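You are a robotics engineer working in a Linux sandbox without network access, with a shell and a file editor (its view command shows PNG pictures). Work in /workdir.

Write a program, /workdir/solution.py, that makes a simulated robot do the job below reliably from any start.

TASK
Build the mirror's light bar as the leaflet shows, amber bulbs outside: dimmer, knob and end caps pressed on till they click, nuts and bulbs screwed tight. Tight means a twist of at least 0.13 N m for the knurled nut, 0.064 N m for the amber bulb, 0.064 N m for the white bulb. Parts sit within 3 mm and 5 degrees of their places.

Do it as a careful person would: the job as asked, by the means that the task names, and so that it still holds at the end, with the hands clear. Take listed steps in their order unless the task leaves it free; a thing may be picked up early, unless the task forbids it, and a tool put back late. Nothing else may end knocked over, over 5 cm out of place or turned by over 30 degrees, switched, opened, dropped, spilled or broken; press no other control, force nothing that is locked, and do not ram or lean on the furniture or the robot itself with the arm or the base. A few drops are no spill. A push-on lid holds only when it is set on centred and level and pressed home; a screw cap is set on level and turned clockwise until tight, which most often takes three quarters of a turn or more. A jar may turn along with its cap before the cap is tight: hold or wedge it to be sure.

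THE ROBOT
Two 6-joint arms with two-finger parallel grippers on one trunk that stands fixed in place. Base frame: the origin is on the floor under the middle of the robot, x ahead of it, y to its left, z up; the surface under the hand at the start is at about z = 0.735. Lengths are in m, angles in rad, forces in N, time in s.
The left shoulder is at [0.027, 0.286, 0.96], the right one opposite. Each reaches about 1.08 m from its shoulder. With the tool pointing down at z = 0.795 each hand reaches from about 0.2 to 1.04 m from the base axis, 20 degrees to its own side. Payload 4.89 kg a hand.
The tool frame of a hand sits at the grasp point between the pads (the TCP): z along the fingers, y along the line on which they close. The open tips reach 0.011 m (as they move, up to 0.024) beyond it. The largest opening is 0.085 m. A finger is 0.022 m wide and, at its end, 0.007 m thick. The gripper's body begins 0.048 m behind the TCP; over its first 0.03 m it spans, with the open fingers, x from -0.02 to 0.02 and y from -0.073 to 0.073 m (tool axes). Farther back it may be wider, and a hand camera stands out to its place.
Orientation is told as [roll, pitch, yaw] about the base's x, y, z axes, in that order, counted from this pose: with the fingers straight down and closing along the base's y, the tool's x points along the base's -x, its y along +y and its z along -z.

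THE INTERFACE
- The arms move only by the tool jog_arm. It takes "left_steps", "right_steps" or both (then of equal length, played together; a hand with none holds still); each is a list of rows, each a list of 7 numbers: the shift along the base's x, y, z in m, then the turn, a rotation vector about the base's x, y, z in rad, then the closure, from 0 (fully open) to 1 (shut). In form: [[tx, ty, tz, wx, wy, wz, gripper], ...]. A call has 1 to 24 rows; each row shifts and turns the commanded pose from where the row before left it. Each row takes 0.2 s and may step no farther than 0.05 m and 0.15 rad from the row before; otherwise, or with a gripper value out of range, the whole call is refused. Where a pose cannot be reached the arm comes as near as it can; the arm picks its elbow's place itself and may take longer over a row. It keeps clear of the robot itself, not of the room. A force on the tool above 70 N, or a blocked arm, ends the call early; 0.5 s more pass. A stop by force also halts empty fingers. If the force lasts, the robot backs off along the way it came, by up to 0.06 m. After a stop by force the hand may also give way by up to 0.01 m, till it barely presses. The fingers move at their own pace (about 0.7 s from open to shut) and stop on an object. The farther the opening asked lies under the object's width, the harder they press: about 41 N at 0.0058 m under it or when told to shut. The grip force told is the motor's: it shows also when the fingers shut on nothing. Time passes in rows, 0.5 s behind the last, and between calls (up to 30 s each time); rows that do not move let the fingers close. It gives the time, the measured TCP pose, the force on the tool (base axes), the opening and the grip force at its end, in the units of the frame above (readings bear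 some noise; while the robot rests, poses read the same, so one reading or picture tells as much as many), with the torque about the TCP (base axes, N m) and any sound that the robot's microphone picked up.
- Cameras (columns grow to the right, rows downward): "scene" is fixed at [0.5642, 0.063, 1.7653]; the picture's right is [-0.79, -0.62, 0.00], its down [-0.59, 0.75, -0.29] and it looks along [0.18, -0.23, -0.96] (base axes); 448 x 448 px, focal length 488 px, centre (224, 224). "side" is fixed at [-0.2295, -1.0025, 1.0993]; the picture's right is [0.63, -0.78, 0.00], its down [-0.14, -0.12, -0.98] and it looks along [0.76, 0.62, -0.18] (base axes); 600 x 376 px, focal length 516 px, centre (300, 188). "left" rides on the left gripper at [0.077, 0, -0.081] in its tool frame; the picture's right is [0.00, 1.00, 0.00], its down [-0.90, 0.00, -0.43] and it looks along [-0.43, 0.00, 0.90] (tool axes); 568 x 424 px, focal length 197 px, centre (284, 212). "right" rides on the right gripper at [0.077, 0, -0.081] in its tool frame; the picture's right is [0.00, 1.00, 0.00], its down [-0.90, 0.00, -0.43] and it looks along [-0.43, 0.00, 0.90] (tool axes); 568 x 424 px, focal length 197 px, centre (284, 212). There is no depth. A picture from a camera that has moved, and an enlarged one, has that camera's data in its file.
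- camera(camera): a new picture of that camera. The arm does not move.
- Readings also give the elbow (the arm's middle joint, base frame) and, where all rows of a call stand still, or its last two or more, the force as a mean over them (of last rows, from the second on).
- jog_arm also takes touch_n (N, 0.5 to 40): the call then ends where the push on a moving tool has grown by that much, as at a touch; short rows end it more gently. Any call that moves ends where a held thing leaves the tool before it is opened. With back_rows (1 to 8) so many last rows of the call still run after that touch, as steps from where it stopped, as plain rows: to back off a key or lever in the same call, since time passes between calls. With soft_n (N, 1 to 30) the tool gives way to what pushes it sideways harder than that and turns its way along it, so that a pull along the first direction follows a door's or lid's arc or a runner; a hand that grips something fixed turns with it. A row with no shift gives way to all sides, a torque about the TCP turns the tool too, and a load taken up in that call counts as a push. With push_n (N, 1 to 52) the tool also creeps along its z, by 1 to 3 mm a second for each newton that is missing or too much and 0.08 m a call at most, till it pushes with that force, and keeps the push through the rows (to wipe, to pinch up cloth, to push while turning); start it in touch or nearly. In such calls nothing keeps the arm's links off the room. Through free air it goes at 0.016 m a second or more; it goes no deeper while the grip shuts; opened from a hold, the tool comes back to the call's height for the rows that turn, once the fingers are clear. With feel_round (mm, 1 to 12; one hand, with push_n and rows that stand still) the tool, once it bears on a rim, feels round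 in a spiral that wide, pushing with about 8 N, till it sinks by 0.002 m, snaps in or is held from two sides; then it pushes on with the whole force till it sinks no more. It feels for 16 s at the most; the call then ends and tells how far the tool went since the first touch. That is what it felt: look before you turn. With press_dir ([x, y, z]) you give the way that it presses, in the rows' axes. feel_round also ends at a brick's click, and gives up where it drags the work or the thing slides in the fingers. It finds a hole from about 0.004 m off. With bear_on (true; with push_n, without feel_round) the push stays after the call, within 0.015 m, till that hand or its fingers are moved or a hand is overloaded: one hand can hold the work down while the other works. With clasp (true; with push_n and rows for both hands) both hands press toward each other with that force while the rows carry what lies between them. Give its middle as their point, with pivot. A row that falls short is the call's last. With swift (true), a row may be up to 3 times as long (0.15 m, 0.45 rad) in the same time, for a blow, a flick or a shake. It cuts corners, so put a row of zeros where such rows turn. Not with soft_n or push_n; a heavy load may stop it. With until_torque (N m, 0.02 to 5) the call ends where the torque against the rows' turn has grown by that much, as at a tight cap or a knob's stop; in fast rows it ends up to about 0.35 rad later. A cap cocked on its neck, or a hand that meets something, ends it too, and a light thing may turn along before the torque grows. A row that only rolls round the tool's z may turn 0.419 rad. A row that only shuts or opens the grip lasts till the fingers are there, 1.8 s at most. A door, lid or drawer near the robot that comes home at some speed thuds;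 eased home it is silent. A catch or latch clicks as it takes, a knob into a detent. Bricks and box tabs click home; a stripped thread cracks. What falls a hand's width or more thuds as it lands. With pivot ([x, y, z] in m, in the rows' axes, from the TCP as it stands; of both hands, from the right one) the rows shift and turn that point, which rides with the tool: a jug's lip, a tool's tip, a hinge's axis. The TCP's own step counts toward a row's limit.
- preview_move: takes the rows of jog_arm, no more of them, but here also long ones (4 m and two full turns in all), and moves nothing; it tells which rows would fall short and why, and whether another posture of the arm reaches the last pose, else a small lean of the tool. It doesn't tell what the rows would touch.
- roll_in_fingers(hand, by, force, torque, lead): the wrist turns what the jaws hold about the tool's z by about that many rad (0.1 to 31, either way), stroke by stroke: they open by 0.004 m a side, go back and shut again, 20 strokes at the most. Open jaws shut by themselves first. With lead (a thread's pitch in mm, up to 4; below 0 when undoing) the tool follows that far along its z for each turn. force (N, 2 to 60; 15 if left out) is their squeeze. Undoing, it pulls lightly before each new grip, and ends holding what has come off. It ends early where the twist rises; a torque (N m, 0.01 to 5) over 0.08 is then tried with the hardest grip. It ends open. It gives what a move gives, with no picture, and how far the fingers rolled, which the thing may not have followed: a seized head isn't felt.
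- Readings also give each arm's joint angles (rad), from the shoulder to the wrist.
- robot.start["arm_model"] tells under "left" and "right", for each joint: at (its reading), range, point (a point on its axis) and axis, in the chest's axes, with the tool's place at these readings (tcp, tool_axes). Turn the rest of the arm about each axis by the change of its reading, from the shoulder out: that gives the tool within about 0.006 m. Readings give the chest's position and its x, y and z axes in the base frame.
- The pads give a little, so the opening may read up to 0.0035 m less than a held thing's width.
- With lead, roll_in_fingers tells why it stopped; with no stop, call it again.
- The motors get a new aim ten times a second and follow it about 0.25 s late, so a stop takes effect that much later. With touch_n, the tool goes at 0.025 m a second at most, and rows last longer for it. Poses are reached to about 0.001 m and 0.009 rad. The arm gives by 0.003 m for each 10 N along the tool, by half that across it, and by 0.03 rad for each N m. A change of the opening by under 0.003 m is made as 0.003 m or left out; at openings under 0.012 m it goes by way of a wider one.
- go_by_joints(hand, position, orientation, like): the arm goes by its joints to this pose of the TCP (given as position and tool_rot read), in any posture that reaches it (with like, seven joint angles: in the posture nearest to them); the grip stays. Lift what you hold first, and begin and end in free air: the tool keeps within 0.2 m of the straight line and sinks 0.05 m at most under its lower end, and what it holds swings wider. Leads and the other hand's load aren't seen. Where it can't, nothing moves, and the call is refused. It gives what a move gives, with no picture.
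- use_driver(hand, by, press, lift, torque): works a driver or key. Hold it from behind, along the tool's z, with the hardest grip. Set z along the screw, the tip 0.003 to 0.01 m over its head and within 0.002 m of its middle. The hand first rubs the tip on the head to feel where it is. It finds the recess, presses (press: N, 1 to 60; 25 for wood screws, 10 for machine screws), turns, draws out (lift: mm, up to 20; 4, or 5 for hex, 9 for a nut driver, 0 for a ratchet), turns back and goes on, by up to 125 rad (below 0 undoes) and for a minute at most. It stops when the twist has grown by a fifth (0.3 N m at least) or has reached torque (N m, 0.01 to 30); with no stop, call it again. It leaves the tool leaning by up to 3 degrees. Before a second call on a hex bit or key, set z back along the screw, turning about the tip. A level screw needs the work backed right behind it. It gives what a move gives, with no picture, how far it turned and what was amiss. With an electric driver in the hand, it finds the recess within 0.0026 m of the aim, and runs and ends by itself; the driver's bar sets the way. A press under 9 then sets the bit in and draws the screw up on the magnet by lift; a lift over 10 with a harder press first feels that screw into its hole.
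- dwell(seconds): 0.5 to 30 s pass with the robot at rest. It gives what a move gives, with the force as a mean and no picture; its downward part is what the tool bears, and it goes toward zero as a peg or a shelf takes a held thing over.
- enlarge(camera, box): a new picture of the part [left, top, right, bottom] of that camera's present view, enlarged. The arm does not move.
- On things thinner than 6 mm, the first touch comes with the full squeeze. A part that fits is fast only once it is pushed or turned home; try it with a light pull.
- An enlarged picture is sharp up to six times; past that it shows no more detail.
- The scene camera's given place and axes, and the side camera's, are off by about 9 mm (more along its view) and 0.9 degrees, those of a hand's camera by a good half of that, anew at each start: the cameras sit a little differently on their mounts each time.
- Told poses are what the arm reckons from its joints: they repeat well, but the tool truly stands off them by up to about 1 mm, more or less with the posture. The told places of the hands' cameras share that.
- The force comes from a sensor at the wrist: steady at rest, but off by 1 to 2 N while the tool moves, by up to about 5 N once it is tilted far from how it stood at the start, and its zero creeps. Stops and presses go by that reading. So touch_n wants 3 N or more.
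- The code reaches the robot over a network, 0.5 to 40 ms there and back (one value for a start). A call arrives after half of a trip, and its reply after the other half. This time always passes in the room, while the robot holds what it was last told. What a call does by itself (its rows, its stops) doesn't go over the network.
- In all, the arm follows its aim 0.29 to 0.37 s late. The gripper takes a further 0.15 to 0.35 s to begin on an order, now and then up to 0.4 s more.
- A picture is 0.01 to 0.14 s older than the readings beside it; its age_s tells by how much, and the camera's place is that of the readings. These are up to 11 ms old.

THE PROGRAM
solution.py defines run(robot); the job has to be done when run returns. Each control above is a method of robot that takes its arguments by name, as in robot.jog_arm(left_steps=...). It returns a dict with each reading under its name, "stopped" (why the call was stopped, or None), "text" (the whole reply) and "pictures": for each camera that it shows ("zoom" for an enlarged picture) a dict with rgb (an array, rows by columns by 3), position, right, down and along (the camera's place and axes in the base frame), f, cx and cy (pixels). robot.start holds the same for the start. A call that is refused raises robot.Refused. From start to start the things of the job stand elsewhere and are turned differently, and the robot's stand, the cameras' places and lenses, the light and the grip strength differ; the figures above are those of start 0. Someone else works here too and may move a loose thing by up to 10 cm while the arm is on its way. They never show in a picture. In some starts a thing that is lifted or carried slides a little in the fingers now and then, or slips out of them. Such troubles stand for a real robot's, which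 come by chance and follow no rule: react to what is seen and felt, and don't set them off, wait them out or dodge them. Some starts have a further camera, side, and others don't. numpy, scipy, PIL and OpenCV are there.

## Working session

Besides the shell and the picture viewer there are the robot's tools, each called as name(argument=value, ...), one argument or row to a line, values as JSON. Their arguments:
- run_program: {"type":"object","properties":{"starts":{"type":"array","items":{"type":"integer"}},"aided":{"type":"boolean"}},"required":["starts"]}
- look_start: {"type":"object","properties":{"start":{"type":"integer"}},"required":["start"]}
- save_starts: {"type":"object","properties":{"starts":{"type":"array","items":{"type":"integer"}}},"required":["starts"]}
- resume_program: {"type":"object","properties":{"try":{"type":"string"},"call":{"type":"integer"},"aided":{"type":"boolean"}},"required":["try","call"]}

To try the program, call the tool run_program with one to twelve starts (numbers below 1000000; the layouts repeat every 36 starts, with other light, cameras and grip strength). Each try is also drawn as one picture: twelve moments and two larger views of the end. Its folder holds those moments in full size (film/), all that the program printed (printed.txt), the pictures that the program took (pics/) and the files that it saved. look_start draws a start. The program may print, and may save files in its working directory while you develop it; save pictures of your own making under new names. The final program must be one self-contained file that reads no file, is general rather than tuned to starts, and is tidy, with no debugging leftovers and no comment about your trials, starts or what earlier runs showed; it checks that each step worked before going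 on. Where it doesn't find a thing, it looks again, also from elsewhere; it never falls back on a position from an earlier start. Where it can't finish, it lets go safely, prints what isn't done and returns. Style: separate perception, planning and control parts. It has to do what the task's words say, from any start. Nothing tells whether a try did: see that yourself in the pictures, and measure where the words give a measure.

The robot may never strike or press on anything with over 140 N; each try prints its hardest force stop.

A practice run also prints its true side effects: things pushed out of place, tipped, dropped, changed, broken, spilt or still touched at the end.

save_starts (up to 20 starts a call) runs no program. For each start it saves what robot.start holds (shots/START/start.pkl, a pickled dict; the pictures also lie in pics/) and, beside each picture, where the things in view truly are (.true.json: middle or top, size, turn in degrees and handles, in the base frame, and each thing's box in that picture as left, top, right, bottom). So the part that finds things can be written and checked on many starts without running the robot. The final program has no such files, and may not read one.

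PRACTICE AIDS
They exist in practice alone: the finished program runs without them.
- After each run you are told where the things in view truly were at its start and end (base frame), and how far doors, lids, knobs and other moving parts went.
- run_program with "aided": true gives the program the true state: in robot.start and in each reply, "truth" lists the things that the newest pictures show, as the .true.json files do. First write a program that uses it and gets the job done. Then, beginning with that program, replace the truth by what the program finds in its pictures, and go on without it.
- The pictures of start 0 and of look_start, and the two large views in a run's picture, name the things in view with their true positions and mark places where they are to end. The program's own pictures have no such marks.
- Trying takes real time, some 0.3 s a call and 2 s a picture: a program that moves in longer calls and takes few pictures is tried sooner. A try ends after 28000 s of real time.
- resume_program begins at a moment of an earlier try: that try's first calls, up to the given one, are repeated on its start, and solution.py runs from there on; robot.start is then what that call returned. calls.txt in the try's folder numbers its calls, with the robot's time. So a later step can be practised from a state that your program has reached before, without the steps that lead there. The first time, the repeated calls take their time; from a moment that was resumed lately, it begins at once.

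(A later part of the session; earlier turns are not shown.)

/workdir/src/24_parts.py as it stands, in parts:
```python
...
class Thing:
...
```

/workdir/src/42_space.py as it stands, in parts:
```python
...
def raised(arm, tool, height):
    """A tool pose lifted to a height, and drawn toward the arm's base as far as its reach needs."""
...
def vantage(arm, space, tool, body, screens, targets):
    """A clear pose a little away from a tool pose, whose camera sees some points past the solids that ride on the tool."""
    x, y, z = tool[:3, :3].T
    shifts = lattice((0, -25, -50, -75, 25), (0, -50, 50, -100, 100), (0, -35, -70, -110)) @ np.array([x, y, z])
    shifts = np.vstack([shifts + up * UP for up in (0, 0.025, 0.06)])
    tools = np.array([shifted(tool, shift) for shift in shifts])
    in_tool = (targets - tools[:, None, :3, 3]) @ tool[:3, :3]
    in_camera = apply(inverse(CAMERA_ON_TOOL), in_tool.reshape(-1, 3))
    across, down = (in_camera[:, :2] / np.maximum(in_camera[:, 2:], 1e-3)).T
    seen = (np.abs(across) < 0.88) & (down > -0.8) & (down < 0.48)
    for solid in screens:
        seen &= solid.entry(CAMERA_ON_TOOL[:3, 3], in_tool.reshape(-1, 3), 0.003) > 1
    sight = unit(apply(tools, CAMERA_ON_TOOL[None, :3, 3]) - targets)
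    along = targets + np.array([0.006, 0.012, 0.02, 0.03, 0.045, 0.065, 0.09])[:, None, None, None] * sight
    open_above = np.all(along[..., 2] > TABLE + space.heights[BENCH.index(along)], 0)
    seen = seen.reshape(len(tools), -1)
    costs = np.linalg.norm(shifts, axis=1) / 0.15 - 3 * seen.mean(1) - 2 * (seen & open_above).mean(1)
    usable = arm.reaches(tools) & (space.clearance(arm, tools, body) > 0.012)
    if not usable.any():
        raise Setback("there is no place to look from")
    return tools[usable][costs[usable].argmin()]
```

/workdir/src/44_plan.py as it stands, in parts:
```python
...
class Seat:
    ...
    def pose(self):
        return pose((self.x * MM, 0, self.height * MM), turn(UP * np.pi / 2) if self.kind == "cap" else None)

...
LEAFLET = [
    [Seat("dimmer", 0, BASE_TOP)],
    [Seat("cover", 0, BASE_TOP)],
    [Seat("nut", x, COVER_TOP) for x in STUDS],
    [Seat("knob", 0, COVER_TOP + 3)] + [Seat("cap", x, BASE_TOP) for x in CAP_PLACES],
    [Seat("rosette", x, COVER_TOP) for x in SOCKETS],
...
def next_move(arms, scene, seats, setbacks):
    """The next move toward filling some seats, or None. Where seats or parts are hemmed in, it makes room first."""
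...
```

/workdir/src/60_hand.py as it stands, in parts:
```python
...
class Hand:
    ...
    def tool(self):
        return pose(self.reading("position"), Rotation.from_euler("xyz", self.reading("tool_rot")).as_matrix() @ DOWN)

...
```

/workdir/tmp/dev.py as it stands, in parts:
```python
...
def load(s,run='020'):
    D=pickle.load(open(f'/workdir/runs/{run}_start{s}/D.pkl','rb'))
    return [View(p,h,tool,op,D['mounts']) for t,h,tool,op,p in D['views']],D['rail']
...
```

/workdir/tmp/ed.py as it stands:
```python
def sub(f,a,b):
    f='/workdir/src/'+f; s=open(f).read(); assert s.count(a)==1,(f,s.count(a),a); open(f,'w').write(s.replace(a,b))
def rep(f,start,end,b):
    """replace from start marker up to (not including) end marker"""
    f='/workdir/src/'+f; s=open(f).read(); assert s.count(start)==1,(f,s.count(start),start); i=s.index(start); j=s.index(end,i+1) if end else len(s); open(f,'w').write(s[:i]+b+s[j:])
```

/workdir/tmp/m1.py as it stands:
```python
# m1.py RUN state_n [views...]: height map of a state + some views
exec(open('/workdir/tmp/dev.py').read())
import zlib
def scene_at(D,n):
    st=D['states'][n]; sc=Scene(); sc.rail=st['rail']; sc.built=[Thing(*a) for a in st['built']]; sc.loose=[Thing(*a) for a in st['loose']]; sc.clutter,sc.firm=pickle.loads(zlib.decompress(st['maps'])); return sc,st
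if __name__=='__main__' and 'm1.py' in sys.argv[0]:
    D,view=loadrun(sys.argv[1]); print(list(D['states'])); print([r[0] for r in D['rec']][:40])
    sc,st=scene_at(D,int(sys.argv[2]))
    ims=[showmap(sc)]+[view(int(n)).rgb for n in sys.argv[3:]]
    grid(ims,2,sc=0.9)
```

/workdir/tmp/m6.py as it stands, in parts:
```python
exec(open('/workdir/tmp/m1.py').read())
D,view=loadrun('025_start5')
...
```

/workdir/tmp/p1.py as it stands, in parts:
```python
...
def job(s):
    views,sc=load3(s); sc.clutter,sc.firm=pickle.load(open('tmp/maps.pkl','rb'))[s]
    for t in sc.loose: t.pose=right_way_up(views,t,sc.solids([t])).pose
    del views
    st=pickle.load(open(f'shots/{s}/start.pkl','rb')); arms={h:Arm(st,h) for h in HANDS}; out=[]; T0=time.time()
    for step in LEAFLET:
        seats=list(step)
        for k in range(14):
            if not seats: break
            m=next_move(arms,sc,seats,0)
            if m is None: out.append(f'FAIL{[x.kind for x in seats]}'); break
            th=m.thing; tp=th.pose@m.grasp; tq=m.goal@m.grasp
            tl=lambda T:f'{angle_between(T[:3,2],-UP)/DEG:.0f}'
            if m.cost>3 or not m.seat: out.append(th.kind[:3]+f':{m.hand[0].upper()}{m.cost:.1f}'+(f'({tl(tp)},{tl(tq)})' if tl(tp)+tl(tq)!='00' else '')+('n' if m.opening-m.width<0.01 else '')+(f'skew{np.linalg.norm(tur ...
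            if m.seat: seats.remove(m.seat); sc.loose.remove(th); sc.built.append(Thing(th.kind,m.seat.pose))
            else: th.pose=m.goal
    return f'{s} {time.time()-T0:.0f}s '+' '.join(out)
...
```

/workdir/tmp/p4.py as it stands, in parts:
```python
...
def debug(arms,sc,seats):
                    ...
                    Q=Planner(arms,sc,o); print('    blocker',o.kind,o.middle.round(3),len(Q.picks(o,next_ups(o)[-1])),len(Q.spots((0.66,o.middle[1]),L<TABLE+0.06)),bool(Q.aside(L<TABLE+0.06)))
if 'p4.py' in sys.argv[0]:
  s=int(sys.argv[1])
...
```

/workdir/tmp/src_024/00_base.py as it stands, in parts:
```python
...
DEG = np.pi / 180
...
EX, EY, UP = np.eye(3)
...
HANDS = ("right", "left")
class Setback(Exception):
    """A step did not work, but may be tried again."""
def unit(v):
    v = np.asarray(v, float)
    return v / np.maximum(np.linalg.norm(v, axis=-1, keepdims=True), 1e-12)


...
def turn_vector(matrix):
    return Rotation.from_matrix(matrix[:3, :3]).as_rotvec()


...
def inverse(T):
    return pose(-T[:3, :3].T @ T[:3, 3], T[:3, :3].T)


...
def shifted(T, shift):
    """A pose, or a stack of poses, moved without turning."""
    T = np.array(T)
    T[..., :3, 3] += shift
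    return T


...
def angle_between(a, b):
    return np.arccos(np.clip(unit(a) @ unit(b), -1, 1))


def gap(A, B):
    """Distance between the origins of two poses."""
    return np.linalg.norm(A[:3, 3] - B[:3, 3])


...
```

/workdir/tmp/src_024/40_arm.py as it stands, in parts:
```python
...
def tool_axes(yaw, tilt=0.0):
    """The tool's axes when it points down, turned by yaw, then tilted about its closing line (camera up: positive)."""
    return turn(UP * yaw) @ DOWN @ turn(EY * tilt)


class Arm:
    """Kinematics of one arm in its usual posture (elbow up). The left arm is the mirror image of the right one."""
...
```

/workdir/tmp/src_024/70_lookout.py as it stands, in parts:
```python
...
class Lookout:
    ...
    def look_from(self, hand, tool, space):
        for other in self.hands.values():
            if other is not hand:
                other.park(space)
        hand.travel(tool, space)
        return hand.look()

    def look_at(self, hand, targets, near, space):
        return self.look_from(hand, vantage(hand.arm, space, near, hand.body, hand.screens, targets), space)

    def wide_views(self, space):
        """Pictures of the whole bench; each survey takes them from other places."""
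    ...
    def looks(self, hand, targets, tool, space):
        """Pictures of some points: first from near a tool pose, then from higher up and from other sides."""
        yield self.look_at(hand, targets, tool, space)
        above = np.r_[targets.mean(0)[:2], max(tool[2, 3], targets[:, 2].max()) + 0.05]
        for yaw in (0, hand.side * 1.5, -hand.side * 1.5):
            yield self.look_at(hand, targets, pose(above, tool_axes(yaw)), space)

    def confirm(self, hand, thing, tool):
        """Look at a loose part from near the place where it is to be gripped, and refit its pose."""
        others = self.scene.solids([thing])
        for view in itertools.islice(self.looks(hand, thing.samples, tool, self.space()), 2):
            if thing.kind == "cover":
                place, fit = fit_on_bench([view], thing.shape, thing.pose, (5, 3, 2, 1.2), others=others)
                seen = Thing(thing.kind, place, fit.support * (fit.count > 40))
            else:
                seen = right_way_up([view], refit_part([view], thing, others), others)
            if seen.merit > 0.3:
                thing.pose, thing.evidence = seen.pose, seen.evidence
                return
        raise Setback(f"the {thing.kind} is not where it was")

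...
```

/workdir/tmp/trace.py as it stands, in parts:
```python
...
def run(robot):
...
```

```bash
cd /workdir && grep -n "look_at\|vantage" src/*.py; python3 - <<'EOF'
exec(open('/workdir/tmp/ed.py').read())
sub('70_lookout.py','''    def look_at(self, hand, targets, near, space):
        return self.look_from(hand, vantage(hand.arm, space, near, hand.body, hand.screens, targets), space)

''','')
rep('70_lookout.py','''        yield self.look_at(hand, targets, tool, space)''','''    def confirm(''','''        above = np.r_[targets.mean(0)[:2], max(tool[2, 3], targets[:, 2].max()) + 0.05]
        higher = [raised(hand.arm, pose(above, tool_axes(yaw)), above[2]) for yaw in hand.side * np.array([0, 1.5, -1.5])]
        for near in (tool, *higher):
            if (place := vantage(hand.arm, space, near, hand.body, hand.screens, targets)) is not None:
                yield self.look_from(hand, place, space)

''')
sub('42_space.py','''    if not usable.any():
        raise Setback("there is no place to look from")
    return tools[usable][costs[usable].argmin()]''','''    return tools[usable][costs[usable].argmin()] if usable.any() else None''')
sub('42_space.py','''"""A clear pose a little away from a tool pose, whose camera sees some points past the solids that ride on the tool."""''','''"""A clear pose near a tool pose, whose camera sees some points past the solids that ride on the tool; or None."""''')
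EOF
cat > tmp/p5.py <<'EOF'
# p5.py RUN state: replay planning from a saved state to the end
exec(open('/workdir/tmp/m1.py').read()); exec(open('/workdir/tmp/p4.py').read().split("if 'p4.py'")[0].split('\n',1)[1])
def replay(run,n,steps=7,dbg=True):
    D=pickle.load(open(f'/workdir/runs/{run}/D.pkl','rb')); n=n if n in D['states'] else min(k for k in D['states'] if k>=max(n,1)); sc,st=scene_at(D,n)
    s=int(run.split('start')[1]); z=pickle.load(open(f'/workdir/shots/{s%36}/start.pkl','rb')); arms={h:Arm(z,h) for h in HANDS}; out=[]; T0=time.time()
    for step in LEAFLET[:steps]:
        seats=[x for x in step if (x.kind,x.x) in st['open']]
        for k in range(14):
            if not seats: break
            m=next_move(arms,sc,seats,0)
            if m is None:
                out.append(f'FAIL{[x.kind for x in seats]}')
                if dbg: debug(arms,sc,seats)
                break
            th=m.thing; tp=th.pose@m.grasp; tq=m.goal@inverse(m.askew)@m.grasp
            tl=lambda T:f'{angle_between(T[:3,2],-UP)/DEG:.0f}'
            if m.cost>3 or not m.seat: out.append(th.kind[:3]+f':{m.hand[0].upper()}{m.cost:.1f}'+(f'({tl(tp)},{tl(tq)})' if tl(tp)+tl(tq)!='00' else '')+('n' if m.opening-m.width<0.01 else '')+('' if sc.wary else '!')+('skew' if np.linalg.norm(turn_vector(m.askew))>0.01 else '')+('' if m.seat else f'pull{gap(m.goal,th.pose):.2f}' if m.pulled else '>'))
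            if m.seat: seats.remove(m.seat); sc.loose.remove(th); sc.built.append(Thing(th.kind,m.seat.pose))
            else: th.pose=shifted(m.goal,-0.01*m.pulled*unit((m.goal-th.pose)[:3,3]))
    return f'{run} {n} {time.time()-T0:.0f}s '+' '.join(out)
if 'p5.py' in sys.argv[0]: print(replay(sys.argv[1],*map(int,sys.argv[2:])))
EOF
python3 tmp/p5.py 025_start16 190 2 & python3 tmp/p5.py 024_start11 287 4; wait; tmp/lg.sh 025_start16 215 262 | grep -E "MOVE|SURVEY|part|inserted|touch_n" | cut -c1-120; for s in 15 16 5 0; do awk '/MOVE/{p=($0 ~ /-> the (cap|dimmer|knob)/)} p' runs/025_start$s/log.txt | grep -E "MOVE|opening|TOUCH|push_n|snap" | sed -e "s/{'touch_n': 4.0}/t/" -e 's/  */ /g' -e 's/ stopped in row.*//' -e "s/{'push_n': /{/" | cut -c1-100 | awk '/MOVE/{printf "\n%s %s ", $1,$4; next} {sub(/^\[[0-9]*\] /,""); printf "| %s", $0}' | sed -e 's/F \[[^]]*\]//g' -e 's/op 0.0[0-9]*//g' -e 's/  */ /g' -e 's/opening [-0-9.]* force/grip/'; done
```

```text
src/42_space.py:77:def vantage(arm, space, tool, body, screens, targets):
src/70_lookout.py:26:    def look_at(self, hand, targets, near, space):
src/70_lookout.py:27:        return self.look_from(hand, vantage(hand.arm, space, near, hand.body, hand.screens, targets), space)
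src/70_lookout.py:100:        yield self.look_at(hand, targets, tool, space)
src/70_lookout.py:103:            yield self.look_at(hand, targets, pose(above, tool_axes(yaw)), space)
True cover [ 0.992 -0.091  0.748] the cover at +0 mm picks [19] seat free True cleared None
False cover [ 0.992 -0.091  0.748] the cover at +0 mm picks [19] seat free True cleared None
025_start16 190 4s FAIL['cover']
True knob [ 0.616 -0.165  0.743] the knob at +0 mm picks [32, 26] seat free True cleared None
False knob [ 0.616 -0.165  0.743] the knob at +0 mm picks [32, 26] seat free True cleared None
024_start11 287 10s FAIL['knob']
[232] SURVEY 380s [0.8539, -0.063] 90.2 18 18 cov:0.87 rac:0.95 sle:0.99 sle:0.94 sle:0.92 sle:0.88 nut:0.88 whi:0.86 nu
[232] MOVE 380s cover right at [0.999, -0.093] tilt 25,25 cost 4.4 -> the cover at +0 mm
[245] inserted True [0.4 0.5 4.2 0.4 0 -0.3]
[249] MOVE 403s nut right at [0.775, -0.315] tilt 0,0 cost 0.1 -> the nut at -95 mm
[253] part nut [0.1 0.1 0 0. 0 -0.8] merit 0.74 sup 1.00

[54] dimmer | grip 28.8| r t z 47.8 TOUCH| r {11} z 46.1 | r {11, 'feel_round': 3} z 45.5 the right tool went since the first t| r {11} z 45.7 | r {26} z 41.5 snap 
[175] knob | grip 25.7| r t z 80.6 TOUCH| r {11} z 80.4 | r {11, 'feel_round': 3} z 72.1 it sank and bears again, or is held| r {26} z 64.3 snap | r {26} z 64.2 
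[53] dimmer | grip 26.0| r t z 49.2 TOUCH| r {11} z 47.3 | r {11, 'feel_round': 3} z 45.7 the right tool went since the first touch=| r {26} z 41.8 snap 
[288] knob | grip 25.3| r t z 72.0 TOUCH| r {26} z 64.9 snap 
[330] cap | grip 25.3| l t z 56.0 TOUCH| l {11} z 55.6 | l {11, 'feel_round': 3} z 55.6 the left tool went since the first tou| l {11} z 55.2 | l t z 55.9 TOUCH| l {11} z 55.2 | l {11, 'feel_round': 3} z 55.3 the left tool went since the first tou| l {11} z 55.0 | l t z 55.6 TOUCH| l {11} z 55.3 | l {11, 'feel_round': 3} z 44.8 snap it sank and bears again, or is h
[420] cap | grip 25.3| r t z 40.7 TOUCH| r {26} z 36.0 snap | r {26} z 34.3 | r {} z 32.2 snap 
[54] dimmer | grip 33.0| r t z 49.7 TOUCH| r {11} z 46.8 | r {11, 'feel_round': 3} z 46.6 the right tool went since the first | r {11} z 46.3 | r {26} z 42.3 snap 
[165] cap | grip 23.8| r t z 50.3 TOUCH| r {11} z 40.0 snap 
[200] knob | grip 33.2| r t z 72.2 TOUCH| r {26} z 68.1 snap 
[248] cap | grip 33.5| r t z 51.4 TOUCH| r {11} z 41.0 snap 
[54] dimmer | grip 40.6| r t z 48.3 TOUCH| r {11} z 47.4 | r {11, 'feel_round': 3} z 46.1 the right tool went since the first | r {26} z 42.2 snap 
[150] knob | grip 39.5| r t z 72.1 TOUCH| r {26} z 70.7 snap 
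[171] cap | grip 40.7| r t z 49.7 TOUCH| r {11} z 40.2 snap 
[224] cap | grip 39.5| r t z 41.1 TOUCH| r {26} z 40.0 snap 
```

```bash
cd /workdir && wc -l src/*.py && cat dev.sh build.sh && cat src/00_base.py src/10_shapes.py src/11_kit.py
```

```text
    93 src/00_base.py
   150 src/10_shapes.py
    99 src/11_kit.py
   229 src/20_view.py
   111 src/22_find.py
   311 src/24_parts.py
    46 src/26_calibrate.py
   102 src/28_scene.py
    89 src/40_arm.py
    95 src/42_space.py
   396 src/44_plan.py
   150 src/60_hand.py
   148 src/70_lookout.py
   153 src/80_fitter.py
    60 src/90_main.py
  2232 total
#!/bin/bash
# usage: dev.sh [try call] ; env STEPS=n limits the leaflet, MS=most setbacks
cd /workdir; cat src/*.py tmp/trace.py > solution.py
python3 - "$@" >> solution.py <<'PY'
import sys,pickle,zlib,os
if len(sys.argv)>2:
    D=pickle.load(open(f'runs/{sys.argv[1]}/D.pkl','rb')); n=int(sys.argv[2]); st=dict(D['states'][n],n=n,mounts=D['mounts'])
    s=int(sys.argv[1].split('start')[1]); z=pickle.load(open(f'shots/{s%36}/start.pkl','rb')); st['start']={k:z[k] for k in('arm_model','chest position')}
    print(f'RESUME="{zlib.compress(pickle.dumps(st)).hex()}"')
else: print('RESUME=None')
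if os.environ.get('STEPS'): print(f'del LEAFLET[{os.environ["STEPS"]}:]')
if os.environ.get('MS'): print(f'MOST_SETBACKS={os.environ["MS"]}')
PY
python3 -m py_compile solution.py && wc -l solution.py
#!/bin/bash
# usage: build.sh [main file]
cd /workdir; cat src/[0-8]*.py ${1:-src/90_main.py} > solution.py; python3 -m py_compile solution.py && wc -l solution.py
"""Build the mirror's light bar with two arms.

The file has four parts: the kit's geometry, perception, planning and control; the job's steps come last.
Lengths are in metres, angles in radians, poses are 4 x 4 matrices in the robot's base frame.
"""
import copy
import itertools
import re
from collections import Counter
from dataclasses import dataclass, field, replace
from functools import cached_property, lru_cache

import cv2
import numpy as np
from scipy.ndimage import binary_fill_holes, grey_opening
from scipy.optimize import least_squares
from scipy.spatial import ConvexHull
from scipy.spatial.transform import Rotation

MM = 0.001
DEG = np.pi / 180
TABLE = 0.735
EX, EY, UP = np.eye(3)
DOWN = np.diag([-1.0, 1.0, -1.0])
HANDS = ("right", "left")


class Setback(Exception):
    """A step did not work, but may be tried again."""


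def unit(v):
    v = np.asarray(v, float)
    return v / np.maximum(np.linalg.norm(v, axis=-1, keepdims=True), 1e-12)


def turn(vector):
    return Rotation.from_rotvec(vector).as_matrix()


def turn_vector(matrix):
    return Rotation.from_matrix(matrix[:3, :3]).as_rotvec()


def pose(position=(0, 0, 0), axes=None):
    T = np.eye(4)
    T[:3, 3] = position
    if axes is not None:
        T[:3, :3] = axes
    return T


def nudge(x):
    """The pose of a shift x[:3] and a turn x[3:6]."""
    return pose(x[:3], turn(x[3:6]))


def inverse(T):
    return pose(-T[:3, :3].T @ T[:3, 3], T[:3, :3].T)


def apply(T, points):
    """Points moved by a pose; with a stack of poses, one set of points for each."""
    return np.asarray(points) @ T[..., :3, :3].swapaxes(-1, -2) + (T[:3, 3] if T.ndim == 2 else T[..., None, :3, 3])


def shifted(T, shift):
    """A pose, or a stack of poses, moved without turning."""
    T = np.array(T)
    T[..., :3, 3] += shift
    return T


def slid(T, x):
    """A pose shifted by x[:3] and turned about the vertical by x[3]."""
    return pose(T[:3, 3] + x[:3], turn(UP * x[3]) @ T[:3, :3])


def heading(vector):
    return np.arctan2(vector[1], vector[0])


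def angle_between(a, b):
    return np.arccos(np.clip(unit(a) @ unit(b), -1, 1))


def gap(A, B):
    """Distance between the origins of two poses."""
    return np.linalg.norm(A[:3, 3] - B[:3, 3])


def ramp(value, low, high):
    return np.clip((value - low) / (high - low), 0, 1)


# ======================================================================================================================
# GEOMETRY: the parts of the kit and the gripper, as convex pieces
# ======================================================================================================================

def circle(radius, z, x=0.0, y=0.0, count=40):
    a = np.linspace(0, 2 * np.pi, count, endpoint=False)
    return np.c_[x + radius * np.cos(a), y + radius * np.sin(a), np.full(count, z)] * MM


def lathe(profile, x=0.0, y=0.0, count=40):
    """Points of a turned piece, from (radius, height) pairs in mm."""
    return np.vstack([circle(r, z, x, y, count) for r, z in profile])


def block(xs, ys, zs, bevel=0.0):
    """Corners of a box with bevelled edges, from its spans in mm."""
    spans = np.array([xs, ys, zs], float)
    middle, half = spans.mean(1), np.abs(spans[:, 1] - spans[:, 0]) / 2
    signs = np.array(list(itertools.product((-1, 1), repeat=3)))
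    return np.vstack([middle + signs * (half - bevel * (1 - axis)) for axis in np.eye(3)]) * MM


def rod(a, b, radius):
    """Points of a round rod between two points in mm."""
    a, b = np.array(a) * MM, np.array(b) * MM
    side = unit(np.cross(b - a, UP))
    ring = circle(radius, 0, count=12) @ np.array([side, np.cross(unit(b - a), side), unit(b - a)])
    return np.vstack([a + ring, b + ring])


def resample(points, pixels, step):
    """Evenly spaced points, and their outward normals in the picture, along a closed convex outline."""
    edges = np.roll(pixels, -1, 0) - pixels
    lengths = np.linalg.norm(edges, axis=1)
    run = np.r_[0, np.cumsum(lengths)]
    at = np.linspace(0, run[-1], int(np.clip(run[-1] / step, 8, 400)), endpoint=False)
    k = np.clip(np.searchsorted(run, at, side="right") - 1, 0, len(points) - 1)
    share = ((at - run[k]) / np.maximum(lengths[k], 1e-9))[:, None]
    normals = unit(edges[k][:, ::-1] * (1, -1))
    normals *= np.sign(np.sum(normals * (pixels[k] - pixels.mean(0)), 1, keepdims=True))
    return points[k] + share * (np.roll(points, -1, 0)[k] - points[k]), normals


def silhouette(points, project, step):
    """Points and normals along the outline of a convex set of points."""
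    pixels = project(points)
    order = cv2.convexHull(pixels.astype(np.float32), returnPoints=False)[:, 0]
    return resample(points[order], pixels[order], step)


def skin(points, spacing):
    """Points about `spacing` apart all over the surface of a convex piece, its corners among them."""
    hull = ConvexHull(points)
    cloud = [points[hull.vertices]]
    for triangle in points[hull.simplices]:
        n = int(np.linalg.norm(triangle - np.roll(triangle, 1, 0), axis=1).max() / spacing * 2) + 1
        cloud.append(np.array([(i, j, n - i - j) for i in range(n + 1) for j in range(n + 1 - i)]) @ triangle / n)
    cloud = np.vstack(cloud)
    return cloud[np.unique(np.round(cloud / spacing), axis=0, return_index=True)[1]]


# Tones: how a piece stands out from what is behind it.
PLAIN, DARK, PALE, YELLOW, BLUISH = 0, 1, -1, 2, -2


class Solid:
    """A convex piece."""

    def __init__(self, points, tone=DARK):
        hull = ConvexHull(points)
        self.points = points[hull.vertices]
        self.planes = np.unique(hull.equations.round(6), axis=0)
        self.tone = tone

    def moved(self, T, tone=None):
        other = copy.copy(self)
        other.points, other.planes = apply(T, self.points), self.planes @ inverse(T)
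        other.tone = self.tone if tone is None else tone
        return other

    def top(self, xy):
        """The height of the upper surface over some places within its footprint."""
        roof = self.planes[self.planes[:, 2] > 0.05]
        return (-(xy @ roof[:, :2].T + roof[:, 3]) / roof[:, 2]).min(1)

    def before(self, to_camera):
        """The corners of so much of the piece as lies in front of a camera."""
        depth = apply(to_camera, self.points)[:, 2] - 0.03
        front, back = self.points[depth > 0][:, None], self.points[depth <= 0]
        share = depth[depth > 0][:, None] / (depth[depth > 0][:, None] - depth[depth <= 0])
        return np.vstack([front[:, 0], (front + share[..., None] * (back - front)).reshape(-1, 3)])

    def entry(self, eye, points, margin):
        """Where the rays from the eye (0) through the points (1) enter the piece; infinite where they miss it."""
        outside = self.planes[:, :3] @ eye + self.planes[:, 3] - margin
        rate = (points - eye) @ self.planes[:, :3].T
        at = -outside / np.where(np.abs(rate) < 1e-12, 1e-12, rate)
        enter = np.where(rate < 0, at, 0).max(1)
        leave = np.where(rate >= 0, at, np.inf).min(1)
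        return np.where(enter < leave, enter, np.inf)


class Bore:
    """What one sees through a row of round openings in a piece, the outermost first."""

    def __init__(self, piece, rims, tone=DARK):
        self.piece, self.rims, self.tone = piece, rims, tone

    def outline(self, project, step):
        rings = [project(rim) for rim in self.rims]
        points, normals = [], []
        for i, rim in enumerate(self.rims):
            p, n = resample(rim, rings[i], step)
            pixels, keep = project(p), np.ones(len(p), bool)
            for other in rings[:i] + rings[i + 1:]:
                edges, to = np.roll(other, -1, 0) - other, pixels[:, None] - other
                side = edges[:, 0] * to[..., 1] - edges[:, 1] * to[..., 0]
                keep &= (side > 0).all(1) | (side < 0).all(1)
            points.append(p[keep])
            normals.append(n[keep])
        return np.vstack(points), np.vstack(normals)

    def faces(self, eye):
        rim = self.rims[0]
        return unit(np.cross(rim[1] - rim[0], rim[2] - rim[1])) @ unit(eye - rim.mean(0)) > 0.2


@dataclass
class Shape:
    solids: list
    bores: list = field(default_factory=list)

    @cached_property
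    def points(self):
        return np.vstack([solid.points for solid in self.solids])

    @cached_property
    def middle(self):
        """The middle of the main piece."""
        return (self.solids[0].points.min(0) + self.solids[0].points.max(0)) / 2

    @cached_property
    def skin(self):
        return np.vstack([skin(solid.points, 0.008) for solid in self.solids])

    def at(self, T, tone=None):
        """The solids of the shape at a pose."""
        return [solid.moved(T, tone) for solid in self.solids]


# The rail's frame: x along it, z up from its underside. The kit's sizes are in mm.
SOCKETS = (-142.5, -47.5, 47.5, 142.5)
STUDS = (-95.0, 95.0)
CAP_PLACES = (-197.5, 197.5)
BASE_TOP, COVER_HEIGHT, SOCKET_TOP = 15.0, 26.0, 70.0
COVER_TOP = BASE_TOP + COVER_HEIGHT
RACK_HOLES = (-120.0, -40.0, 40.0, 120.0)
RACK_TOP = 25.0
GLOBE, BULB_TIP = 22.0, 60.0
BULB_LEAN = 16.4 * DEG


def rail_shape():
    solids, bores = [Solid(block((-207, 207), (-30, 30), (0, BASE_TOP), 0.5), PALE)], []
    for x in SOCKETS:
        solids.append(Solid(lathe([(13.5, BASE_TOP), (13.5, 66), (11.5, SOCKET_TOP)], x, count=28), PALE))
        bores.append(Bore(solids[-1], [circle(8.5, SOCKET_TOP, x), circle(7.5, 65, x)], YELLOW))
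    solids += [Solid(lathe([(2.5, BASE_TOP), (2.5, 52)], x, count=8), PLAIN) for x in STUDS]
    solids += [Solid(lathe([(1.75, BASE_TOP), (1.75, 21.8), (0.8, 23)], x, count=12)) for x in (-13, 13)]
    solids += [Solid(lathe([(3, BASE_TOP), (3, 24.7), (1.8, 26)], x, y, 12)) for x in CAP_PLACES for y in (-17, 17)]
    solids += [Solid(rod((side * 45, y, BASE_TOP + 1), (side * 128, y, BASE_TOP + 1), 1))
               for side in (-1, 1) for y in (-19, 19)]
    return Shape(solids, bores)


def cover_shape():
    body = Solid(block((-188, 188), (-29, 29), (0, COVER_HEIGHT), 0.3), PLAIN)
    holes = [(x, 14.4) for x in SOCKETS] + [(x, 3.6) for x in STUDS] + [(0, 4.3)]
    return Shape([body], [Bore(body, [circle(r, COVER_HEIGHT, x), circle(r, COVER_HEIGHT - 3, x)]) for x, r in holes])


def rack_shape():
    body = Solid(block((-150, 150), (-22.5, 22.5), (0, RACK_TOP), 0.3), PLAIN)
    return Shape([body], [Bore(body, [circle(6.7, RACK_TOP, x)]) for x in RACK_HOLES])


def rosette_shape():
    body = Solid(lathe([(23, 0), (23, 6.8), (20, 9.3), (14.6, 10)]), YELLOW)
    return Shape([body], [Bore(body, [circle(14.6, 10), circle(14.6, 0)], BLUISH)])


def bulb_shape(tone):
    """The origin is the globe's middle; the screw base points along -z."""
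    globe = [(GLOBE * np.cos(a), GLOBE * np.sin(a)) for a in np.linspace(-35, 89, 12) * DEG]
    neck = [(18, -12.7), (14, -20.5), (11.2, -29), (10, -39)]
    return Shape([Solid(lathe(globe, count=28), tone)]
                 + [Solid(lathe(neck[i:i + 2], count=20), PALE) for i in range(3)]
                 + [Solid(lathe([(7, -39), (7, 5 - BULB_TIP), (2.5, -BULB_TIP)], count=16), PLAIN)])


SHAPES = {
    "rail": rail_shape(),
    "cover": cover_shape(),
    "rack": rack_shape(),
    "dimmer": Shape([Solid(block((-22, 22), (-15, 15), (0, 18), 0.7)),
                     Solid(lathe([(3, 18), (3, 39), (2, 40)], count=12), PALE)]),
    "nut": Shape([Solid(lathe([(9.4, 0), (9.4, 12), (8, 14.5), (5, 16.2), (0.5, 16.8)]), YELLOW)]),
    "knob": Shape([Solid(lathe([(12, 0), (12, 14.5), (10.5, 16)]))]),
    "cap": Shape([Solid(block((-29, 29), (-8.5, 8.5), (0, 28), 1.5))]),
    "rosette": rosette_shape(),
    "sleeve": Shape([Solid(lathe([(17.5, 0), (17.5, 22)]))]),
    "amber bulb": bulb_shape(YELLOW),
    "white bulb": bulb_shape(PALE),
}

FULL_OPENING = 0.085


def finger_reach(opening):
    """How far the finger tips stand beyond the TCP."""
    return np.sqrt(0.0575 ** 2 - (0.037 - (FULL_OPENING - opening) / 2) ** 2) - 0.033


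def gripper_pieces(opening):
    """Convex point sets in the tool's frame: the two pads, the fingers' links, the body, the camera and the wrist."""
    w, tip = opening / 2 / MM, finger_reach(opening) / MM

    def prism(outline, half, side=1):
        return np.array([(x, side * y, z) for y, z in outline for x in (-half, half)]) * MM

    knuckle = (57 + 0.24 * w, -66 - 0.5 * w)
    pad = [(w, tip), (w + 7, tip), (w + 12, tip - 37.5), (w, tip - 37.5)]
    link = [(w + 3, tip - 37.5), (w + 12, tip - 36), (w + 31, tip - 47), (knuckle[0] + 5, knuckle[1] - 5), (20, -90)]
    lever = [(w + 2, tip - 44), (w + 13, tip - 44), (20, -82), (7, -74)]
    return ([prism(pad, 11, side) for side in (-1, 1)]
            + [prism(link, 14, side) for side in (-1, 1)] + [prism(lever, 19.5, side) for side in (-1, 1)]
            + [block((-20, 20), (-22, 22), (-95, -62)),
               block((-57, -20), (-18, 18), (-112, -73)),
               block((30, 104), (-8, 8), (-130, -100)),
               block((63, 105), (-17, 17), (-122, -82)),
               lathe([(30, -72), (39, -90), (40, -190)], count=16)])


@lru_cache(maxsize=None)
def gripper_skin(opening):
    pieces = gripper_pieces(opening)
    return np.vstack([skin(points, spacing * MM) for points, spacing in zip(pieces, [5] * 2 + [10] * 4 + [14] * 5)])
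```

```bash
cd /workdir && cat src/40_arm.py src/42_space.py
```

```text
# ======================================================================================================================
# PLANNING
# ======================================================================================================================

def tool_axes(yaw, tilt=0.0):
    """The tool's axes when it points down, turned by yaw, then tilted about its closing line (camera up: positive)."""
    return turn(UP * yaw) @ DOWN @ turn(EY * tilt)


class Arm:
    """Kinematics of one arm in its usual posture (elbow up). The left arm is the mirror image of the right one."""

    def __init__(self, start, hand):
        model = start["arm_model"][hand]
        self.mirror = np.array([1.0, 1.0 if hand == "right" else -1.0, 1.0])
        base, shoulder, _, elbow, wrist, bend, flange = np.array(model["point"])
        across, tcp = unit(model["axis"][1]), np.array(model["tcp"])
        self.base = base + start["chest position"]
        self.upper, self.fore = (np.linalg.norm(np.cross(b - a, across)) for a, b in ((shoulder, elbow), (elbow, wrist)))
        self.offset = abs((bend - base) @ across)
        self.link = abs((flange - bend) @ unit(model["axis"][5]))
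        self.tool = abs((tcp - bend) @ unit(model["tool_axes"][2]))
        self.limits = np.delete(np.array(model["range"]), 2, 0) + np.array([[0.15, -0.1]] * 5 + [[0.08, -0.08]])
        self.limits[4] = 0.4, np.pi - 0.4

    def wrist(self, tools):
        """For tool poses of any leading shape: the wrist's centre, the base's angle and the axes of the wrist's links."""
        z = tools[..., :3, 2] * self.mirror
        centre = (tools[..., :3, 3] - self.base) * self.mirror - self.tool * z
        swing = np.arctan2(centre[..., 1], centre[..., 0]) - np.arcsin(
            np.minimum(self.offset / np.hypot(centre[..., 0], centre[..., 1]), 1))
        across = np.stack([-np.sin(swing), np.cos(swing), 0 * swing], -1)
        return centre, swing, across, unit(np.cross(z, across))

    def wrist_skin(self, tools):
        """Points on the underside of the wrist's links."""
        centre, _, across, link = self.wrist(tools)
        middles = np.stack([centre - a * self.link * link - b * self.offset * across
                            for a, b in ((0, 0), (0.5, 0), (1, 0), (1, 0.5), (1, 1))], -2)
        around = 0.055 * unit(np.vstack([circle(1, 0, count=4), circle(1, -1, count=4), -UP]))
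        return ((self.base + self.mirror * middles)[..., None, :] + around).reshape(*tools.shape[:-2], -1, 3)

    def solve(self, tools):
        """Joint angles for tool poses of any leading shape; NaN where a pose is out of reach."""
        x, z = tools[..., :3, 0] * self.mirror, tools[..., :3, 2] * self.mirror
        centre, swing, across, link = self.wrist(tools)
        with np.errstate(invalid="ignore"):
            ahead = np.cross(across, UP)
            wrist = centre - self.link * link
            out, high = np.sum(wrist * ahead, -1), wrist[..., 2]
            elbow = np.arccos((out ** 2 + high ** 2 - self.upper ** 2 - self.fore ** 2) / (2 * self.upper * self.fore))
            lift = np.arctan2(out, high) - np.arctan2(self.fore * np.sin(elbow), self.upper + self.fore * np.cos(elbow))
            dip = np.arctan2(-link[..., 2], np.sum(link * ahead, -1))
            spin = np.arctan2(-np.sum(x * np.cross(z, link), -1), -np.sum(x * link, -1))
            joints = np.stack([swing, lift, elbow, lift + elbow - dip, np.arccos(np.sum(z * across, -1)), spin], -1)
            inside = np.all((joints >= self.limits[:, 0]) & (joints <= self.limits[:, 1]), -1)
        return np.where(inside[..., None], joints, np.nan)

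    def reaches(self, tools):
        return np.isfinite(self.solve(tools)[..., 0])

    def forward(self, joints):
        """The tool's pose at some joint angles."""
        swing, lift, elbow, wrist, bend, spin = joints
        ahead = np.array([np.cos(swing), np.sin(swing), 0])
        across = np.cross(UP, ahead)
        at_elbow = self.upper * (np.sin(lift) * ahead + np.cos(lift) * UP)
        at_wrist = at_elbow + self.fore * (np.sin(lift + elbow) * ahead + np.cos(lift + elbow) * UP)
        dip = lift + elbow - wrist
        link = np.cos(dip) * ahead - np.sin(dip) * UP
        centre = at_wrist + self.offset * across + self.link * link
        z = np.cos(bend) * across + np.sin(bend) * np.cross(across, link)
        x = -np.cos(spin) * link - np.sin(spin) * np.cross(z, link)
        x, z = x * self.mirror, z * self.mirror
        return pose(self.base + self.mirror * centre + self.tool * z, np.c_[x, np.cross(z, x), z])

    def sweep(self, start, goal, pace=1.0):
        """Tool poses along the straight way in joint space, at most `pace` times a row's step apart."""
        count = 2
        while True:
            shares = np.linspace(0, 1, count + 1)[1:, None]
            tools = [self.forward(q) for q in np.vstack([start, start + shares * (goal - start)])]
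            worst = max(max(gap(a, b) / 0.045, np.linalg.norm(turn_vector(b @ inverse(a))) / 0.14)
                        for a, b in zip(tools, tools[1:]))
            if worst <= pace:
                return tools[1:]
            count = int(count * worst / pace) + 1


class Space:
    """How far any point is from the bench and from what stands on it, given a map of heights."""
    LEVELS = np.r_[np.arange(0, 48, 2), np.arange(48, 80, 4), np.arange(80, 140, 10), np.arange(140, 361, 20)] * MM

    def __init__(self, heights):
        self.heights = heights
        self.layers, layer = np.empty((len(self.LEVELS), *BENCH.shape), np.float16), 0.3
        for k, (level, rise) in enumerate(zip(self.LEVELS, np.diff(self.LEVELS, prepend=-0.002))):
            beside = distance_to(heights > max(level - rise / 2, 0))
            self.layers[k] = layer = np.minimum((beside - 0.5) * BENCH.cell, layer + rise, dtype=np.float32)

    def distance(self, points, bench_weight=1.0):
        """The distance from the bench itself counts `bench_weight` times: it is known best."""
        z = points[..., 2] - TABLE
        level = np.interp(z, self.LEVELS, np.arange(len(self.LEVELS)))
        below = np.minimum(level.astype(int), len(self.LEVELS) - 2)
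        i, j = BENCH.index(points)
        low, high = self.layers[below, i, j].astype(float), self.layers[below + 1, i, j]
        return np.minimum(low + (level - below) * (high - low) + np.maximum(z - self.LEVELS[-1], 0), bench_weight * z)

    def clearance(self, arm, tools, body, bench_weight=1.0):
        """For a stack of tool poses, the least distance of the wrist and of a body (points in the tool's frame)."""
        parts = np.array_split(tools, len(tools) // 200 + 1)
        return np.concatenate([self.distance(np.concatenate([apply(part, body), arm.wrist_skin(part)], 1),
                                             bench_weight).min(1) for part in parts])


def raised(arm, tool, height):
    """A tool pose lifted to a height, and drawn toward the arm's base as far as its reach needs."""
    inward = unit((arm.base - tool[:3, 3]) * (1, 1, 0))
    for drawn in np.arange(0, 0.3, 0.01):
        lifted = shifted(tool, UP * max(height - tool[2, 3], 0) + drawn * inward)
        if arm.reaches(lifted):
            return lifted
    return tool


def plan_route(arm, space, joints, goal, body):
    """Tool poses along the lowest clear way from some joint angles to a goal; a pose comes twice at each corner."""
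    start, end = arm.forward(joints), arm.solve(goal)
    if np.isnan(end[0]):
        raise Setback("a place is out of reach")
    ends = space.clearance(arm, np.array([start, goal]), body)
    routes = []
    for height in min(start[2, 3], goal[2, 3]) + np.array([0, 0.03, 0.06, 0.09, 0.13, 0.18, 0.25, 0.33]):
        corners = [arm.solve(raised(arm, tool, height)) for tool in (start, goal) if tool[2, 3] < height - 0.005]
        corners = [joints] + [q for q in corners if np.isfinite(q[0])] + [end]
        route = [tool for a, b in zip(corners, corners[1:]) for tool in arm.sweep(a, b) + [arm.forward(b)]]
        fine = np.array([tool for a, b in zip(corners, corners[1:]) for tool in arm.sweep(a, b, 0.3)])
        wanted = np.minimum.reduce([np.full(len(fine), 0.022)] + [
            near - 0.003 + 0.3 * np.linalg.norm(fine[:, :2, 3] - tool[:2, 3], axis=1)
            for near, tool in zip(ends, (start, goal))])
        routes.append(((space.clearance(arm, fine, body) - wanted).min(), route))
        if routes[-1][0] >= 0:
            return route
    spare, route = max(routes, key=lambda r: r[0])
    if spare < -0.015:
        raise Setback("no clear way leads there")
    return route


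def viewpoint(arm, space, target, choices, distance):
    """The first clear tool pose in reach, with one of the given axes, whose camera has the target in free view."""
    line = np.array([-np.sin(0.27), 0, np.cos(0.27)])
    inward = unit((arm.base - target) * (1, 1, 0))
    tools = np.array([pose(target + share * distance * inward - axes @ (CAMERA_ON_TOOL[:3, 3] + distance * line), axes)
                      for share in (0, 0.15, 0.3, 0.45, 0.6) for axes in choices])
    seen = np.array([apply(inverse(tool @ CAMERA_ON_TOOL), target) for tool in tools])
    across, down = seen[:, 0] / seen[:, 2], seen[:, 1] / seen[:, 2]
    tools = tools[arm.reaches(tools) & (np.abs(across) < 0.7) & (down > -0.65) & (down < 0.15)]
    tools = tools[space.clearance(arm, tools, gripper_skin(FULL_OPENING)) > 0.015] if len(tools) else tools
    return tools[0] if len(tools) else None


def vantage(arm, space, tool, body, screens, targets):
    """A clear pose near a tool pose, whose camera sees some points past the solids that ride on the tool; or None."""
    x, y, z = tool[:3, :3].T
    shifts = lattice((0, -25, -50, -75, 25), (0, -50, 50, -100, 100), (0, -35, -70, -110)) @ np.array([x, y, z])
    shifts = np.vstack([shifts + up * UP for up in (0, 0.025, 0.06)])
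    tools = np.array([shifted(tool, shift) for shift in shifts])
    in_tool = (targets - tools[:, None, :3, 3]) @ tool[:3, :3]
    in_camera = apply(inverse(CAMERA_ON_TOOL), in_tool.reshape(-1, 3))
    across, down = (in_camera[:, :2] / np.maximum(in_camera[:, 2:], 1e-3)).T
    seen = (np.abs(across) < 0.88) & (down > -0.8) & (down < 0.48)
    for solid in screens:
        seen &= solid.entry(CAMERA_ON_TOOL[:3, 3], in_tool.reshape(-1, 3), 0.003) > 1
    sight = unit(apply(tools, CAMERA_ON_TOOL[None, :3, 3]) - targets)
    along = targets + np.array([0.006, 0.012, 0.02, 0.03, 0.045, 0.065, 0.09])[:, None, None, None] * sight
    open_above = np.all(along[..., 2] > TABLE + space.heights[BENCH.index(along)], 0)
    seen = seen.reshape(len(tools), -1)
    costs = np.linalg.norm(shifts, axis=1) / 0.15 - 3 * seen.mean(1) - 2 * (seen & open_above).mean(1)
    usable = arm.reaches(tools) & (space.clearance(arm, tools, body) > 0.012)
    return tools[usable][costs[usable].argmin()] if usable.any() else None
```

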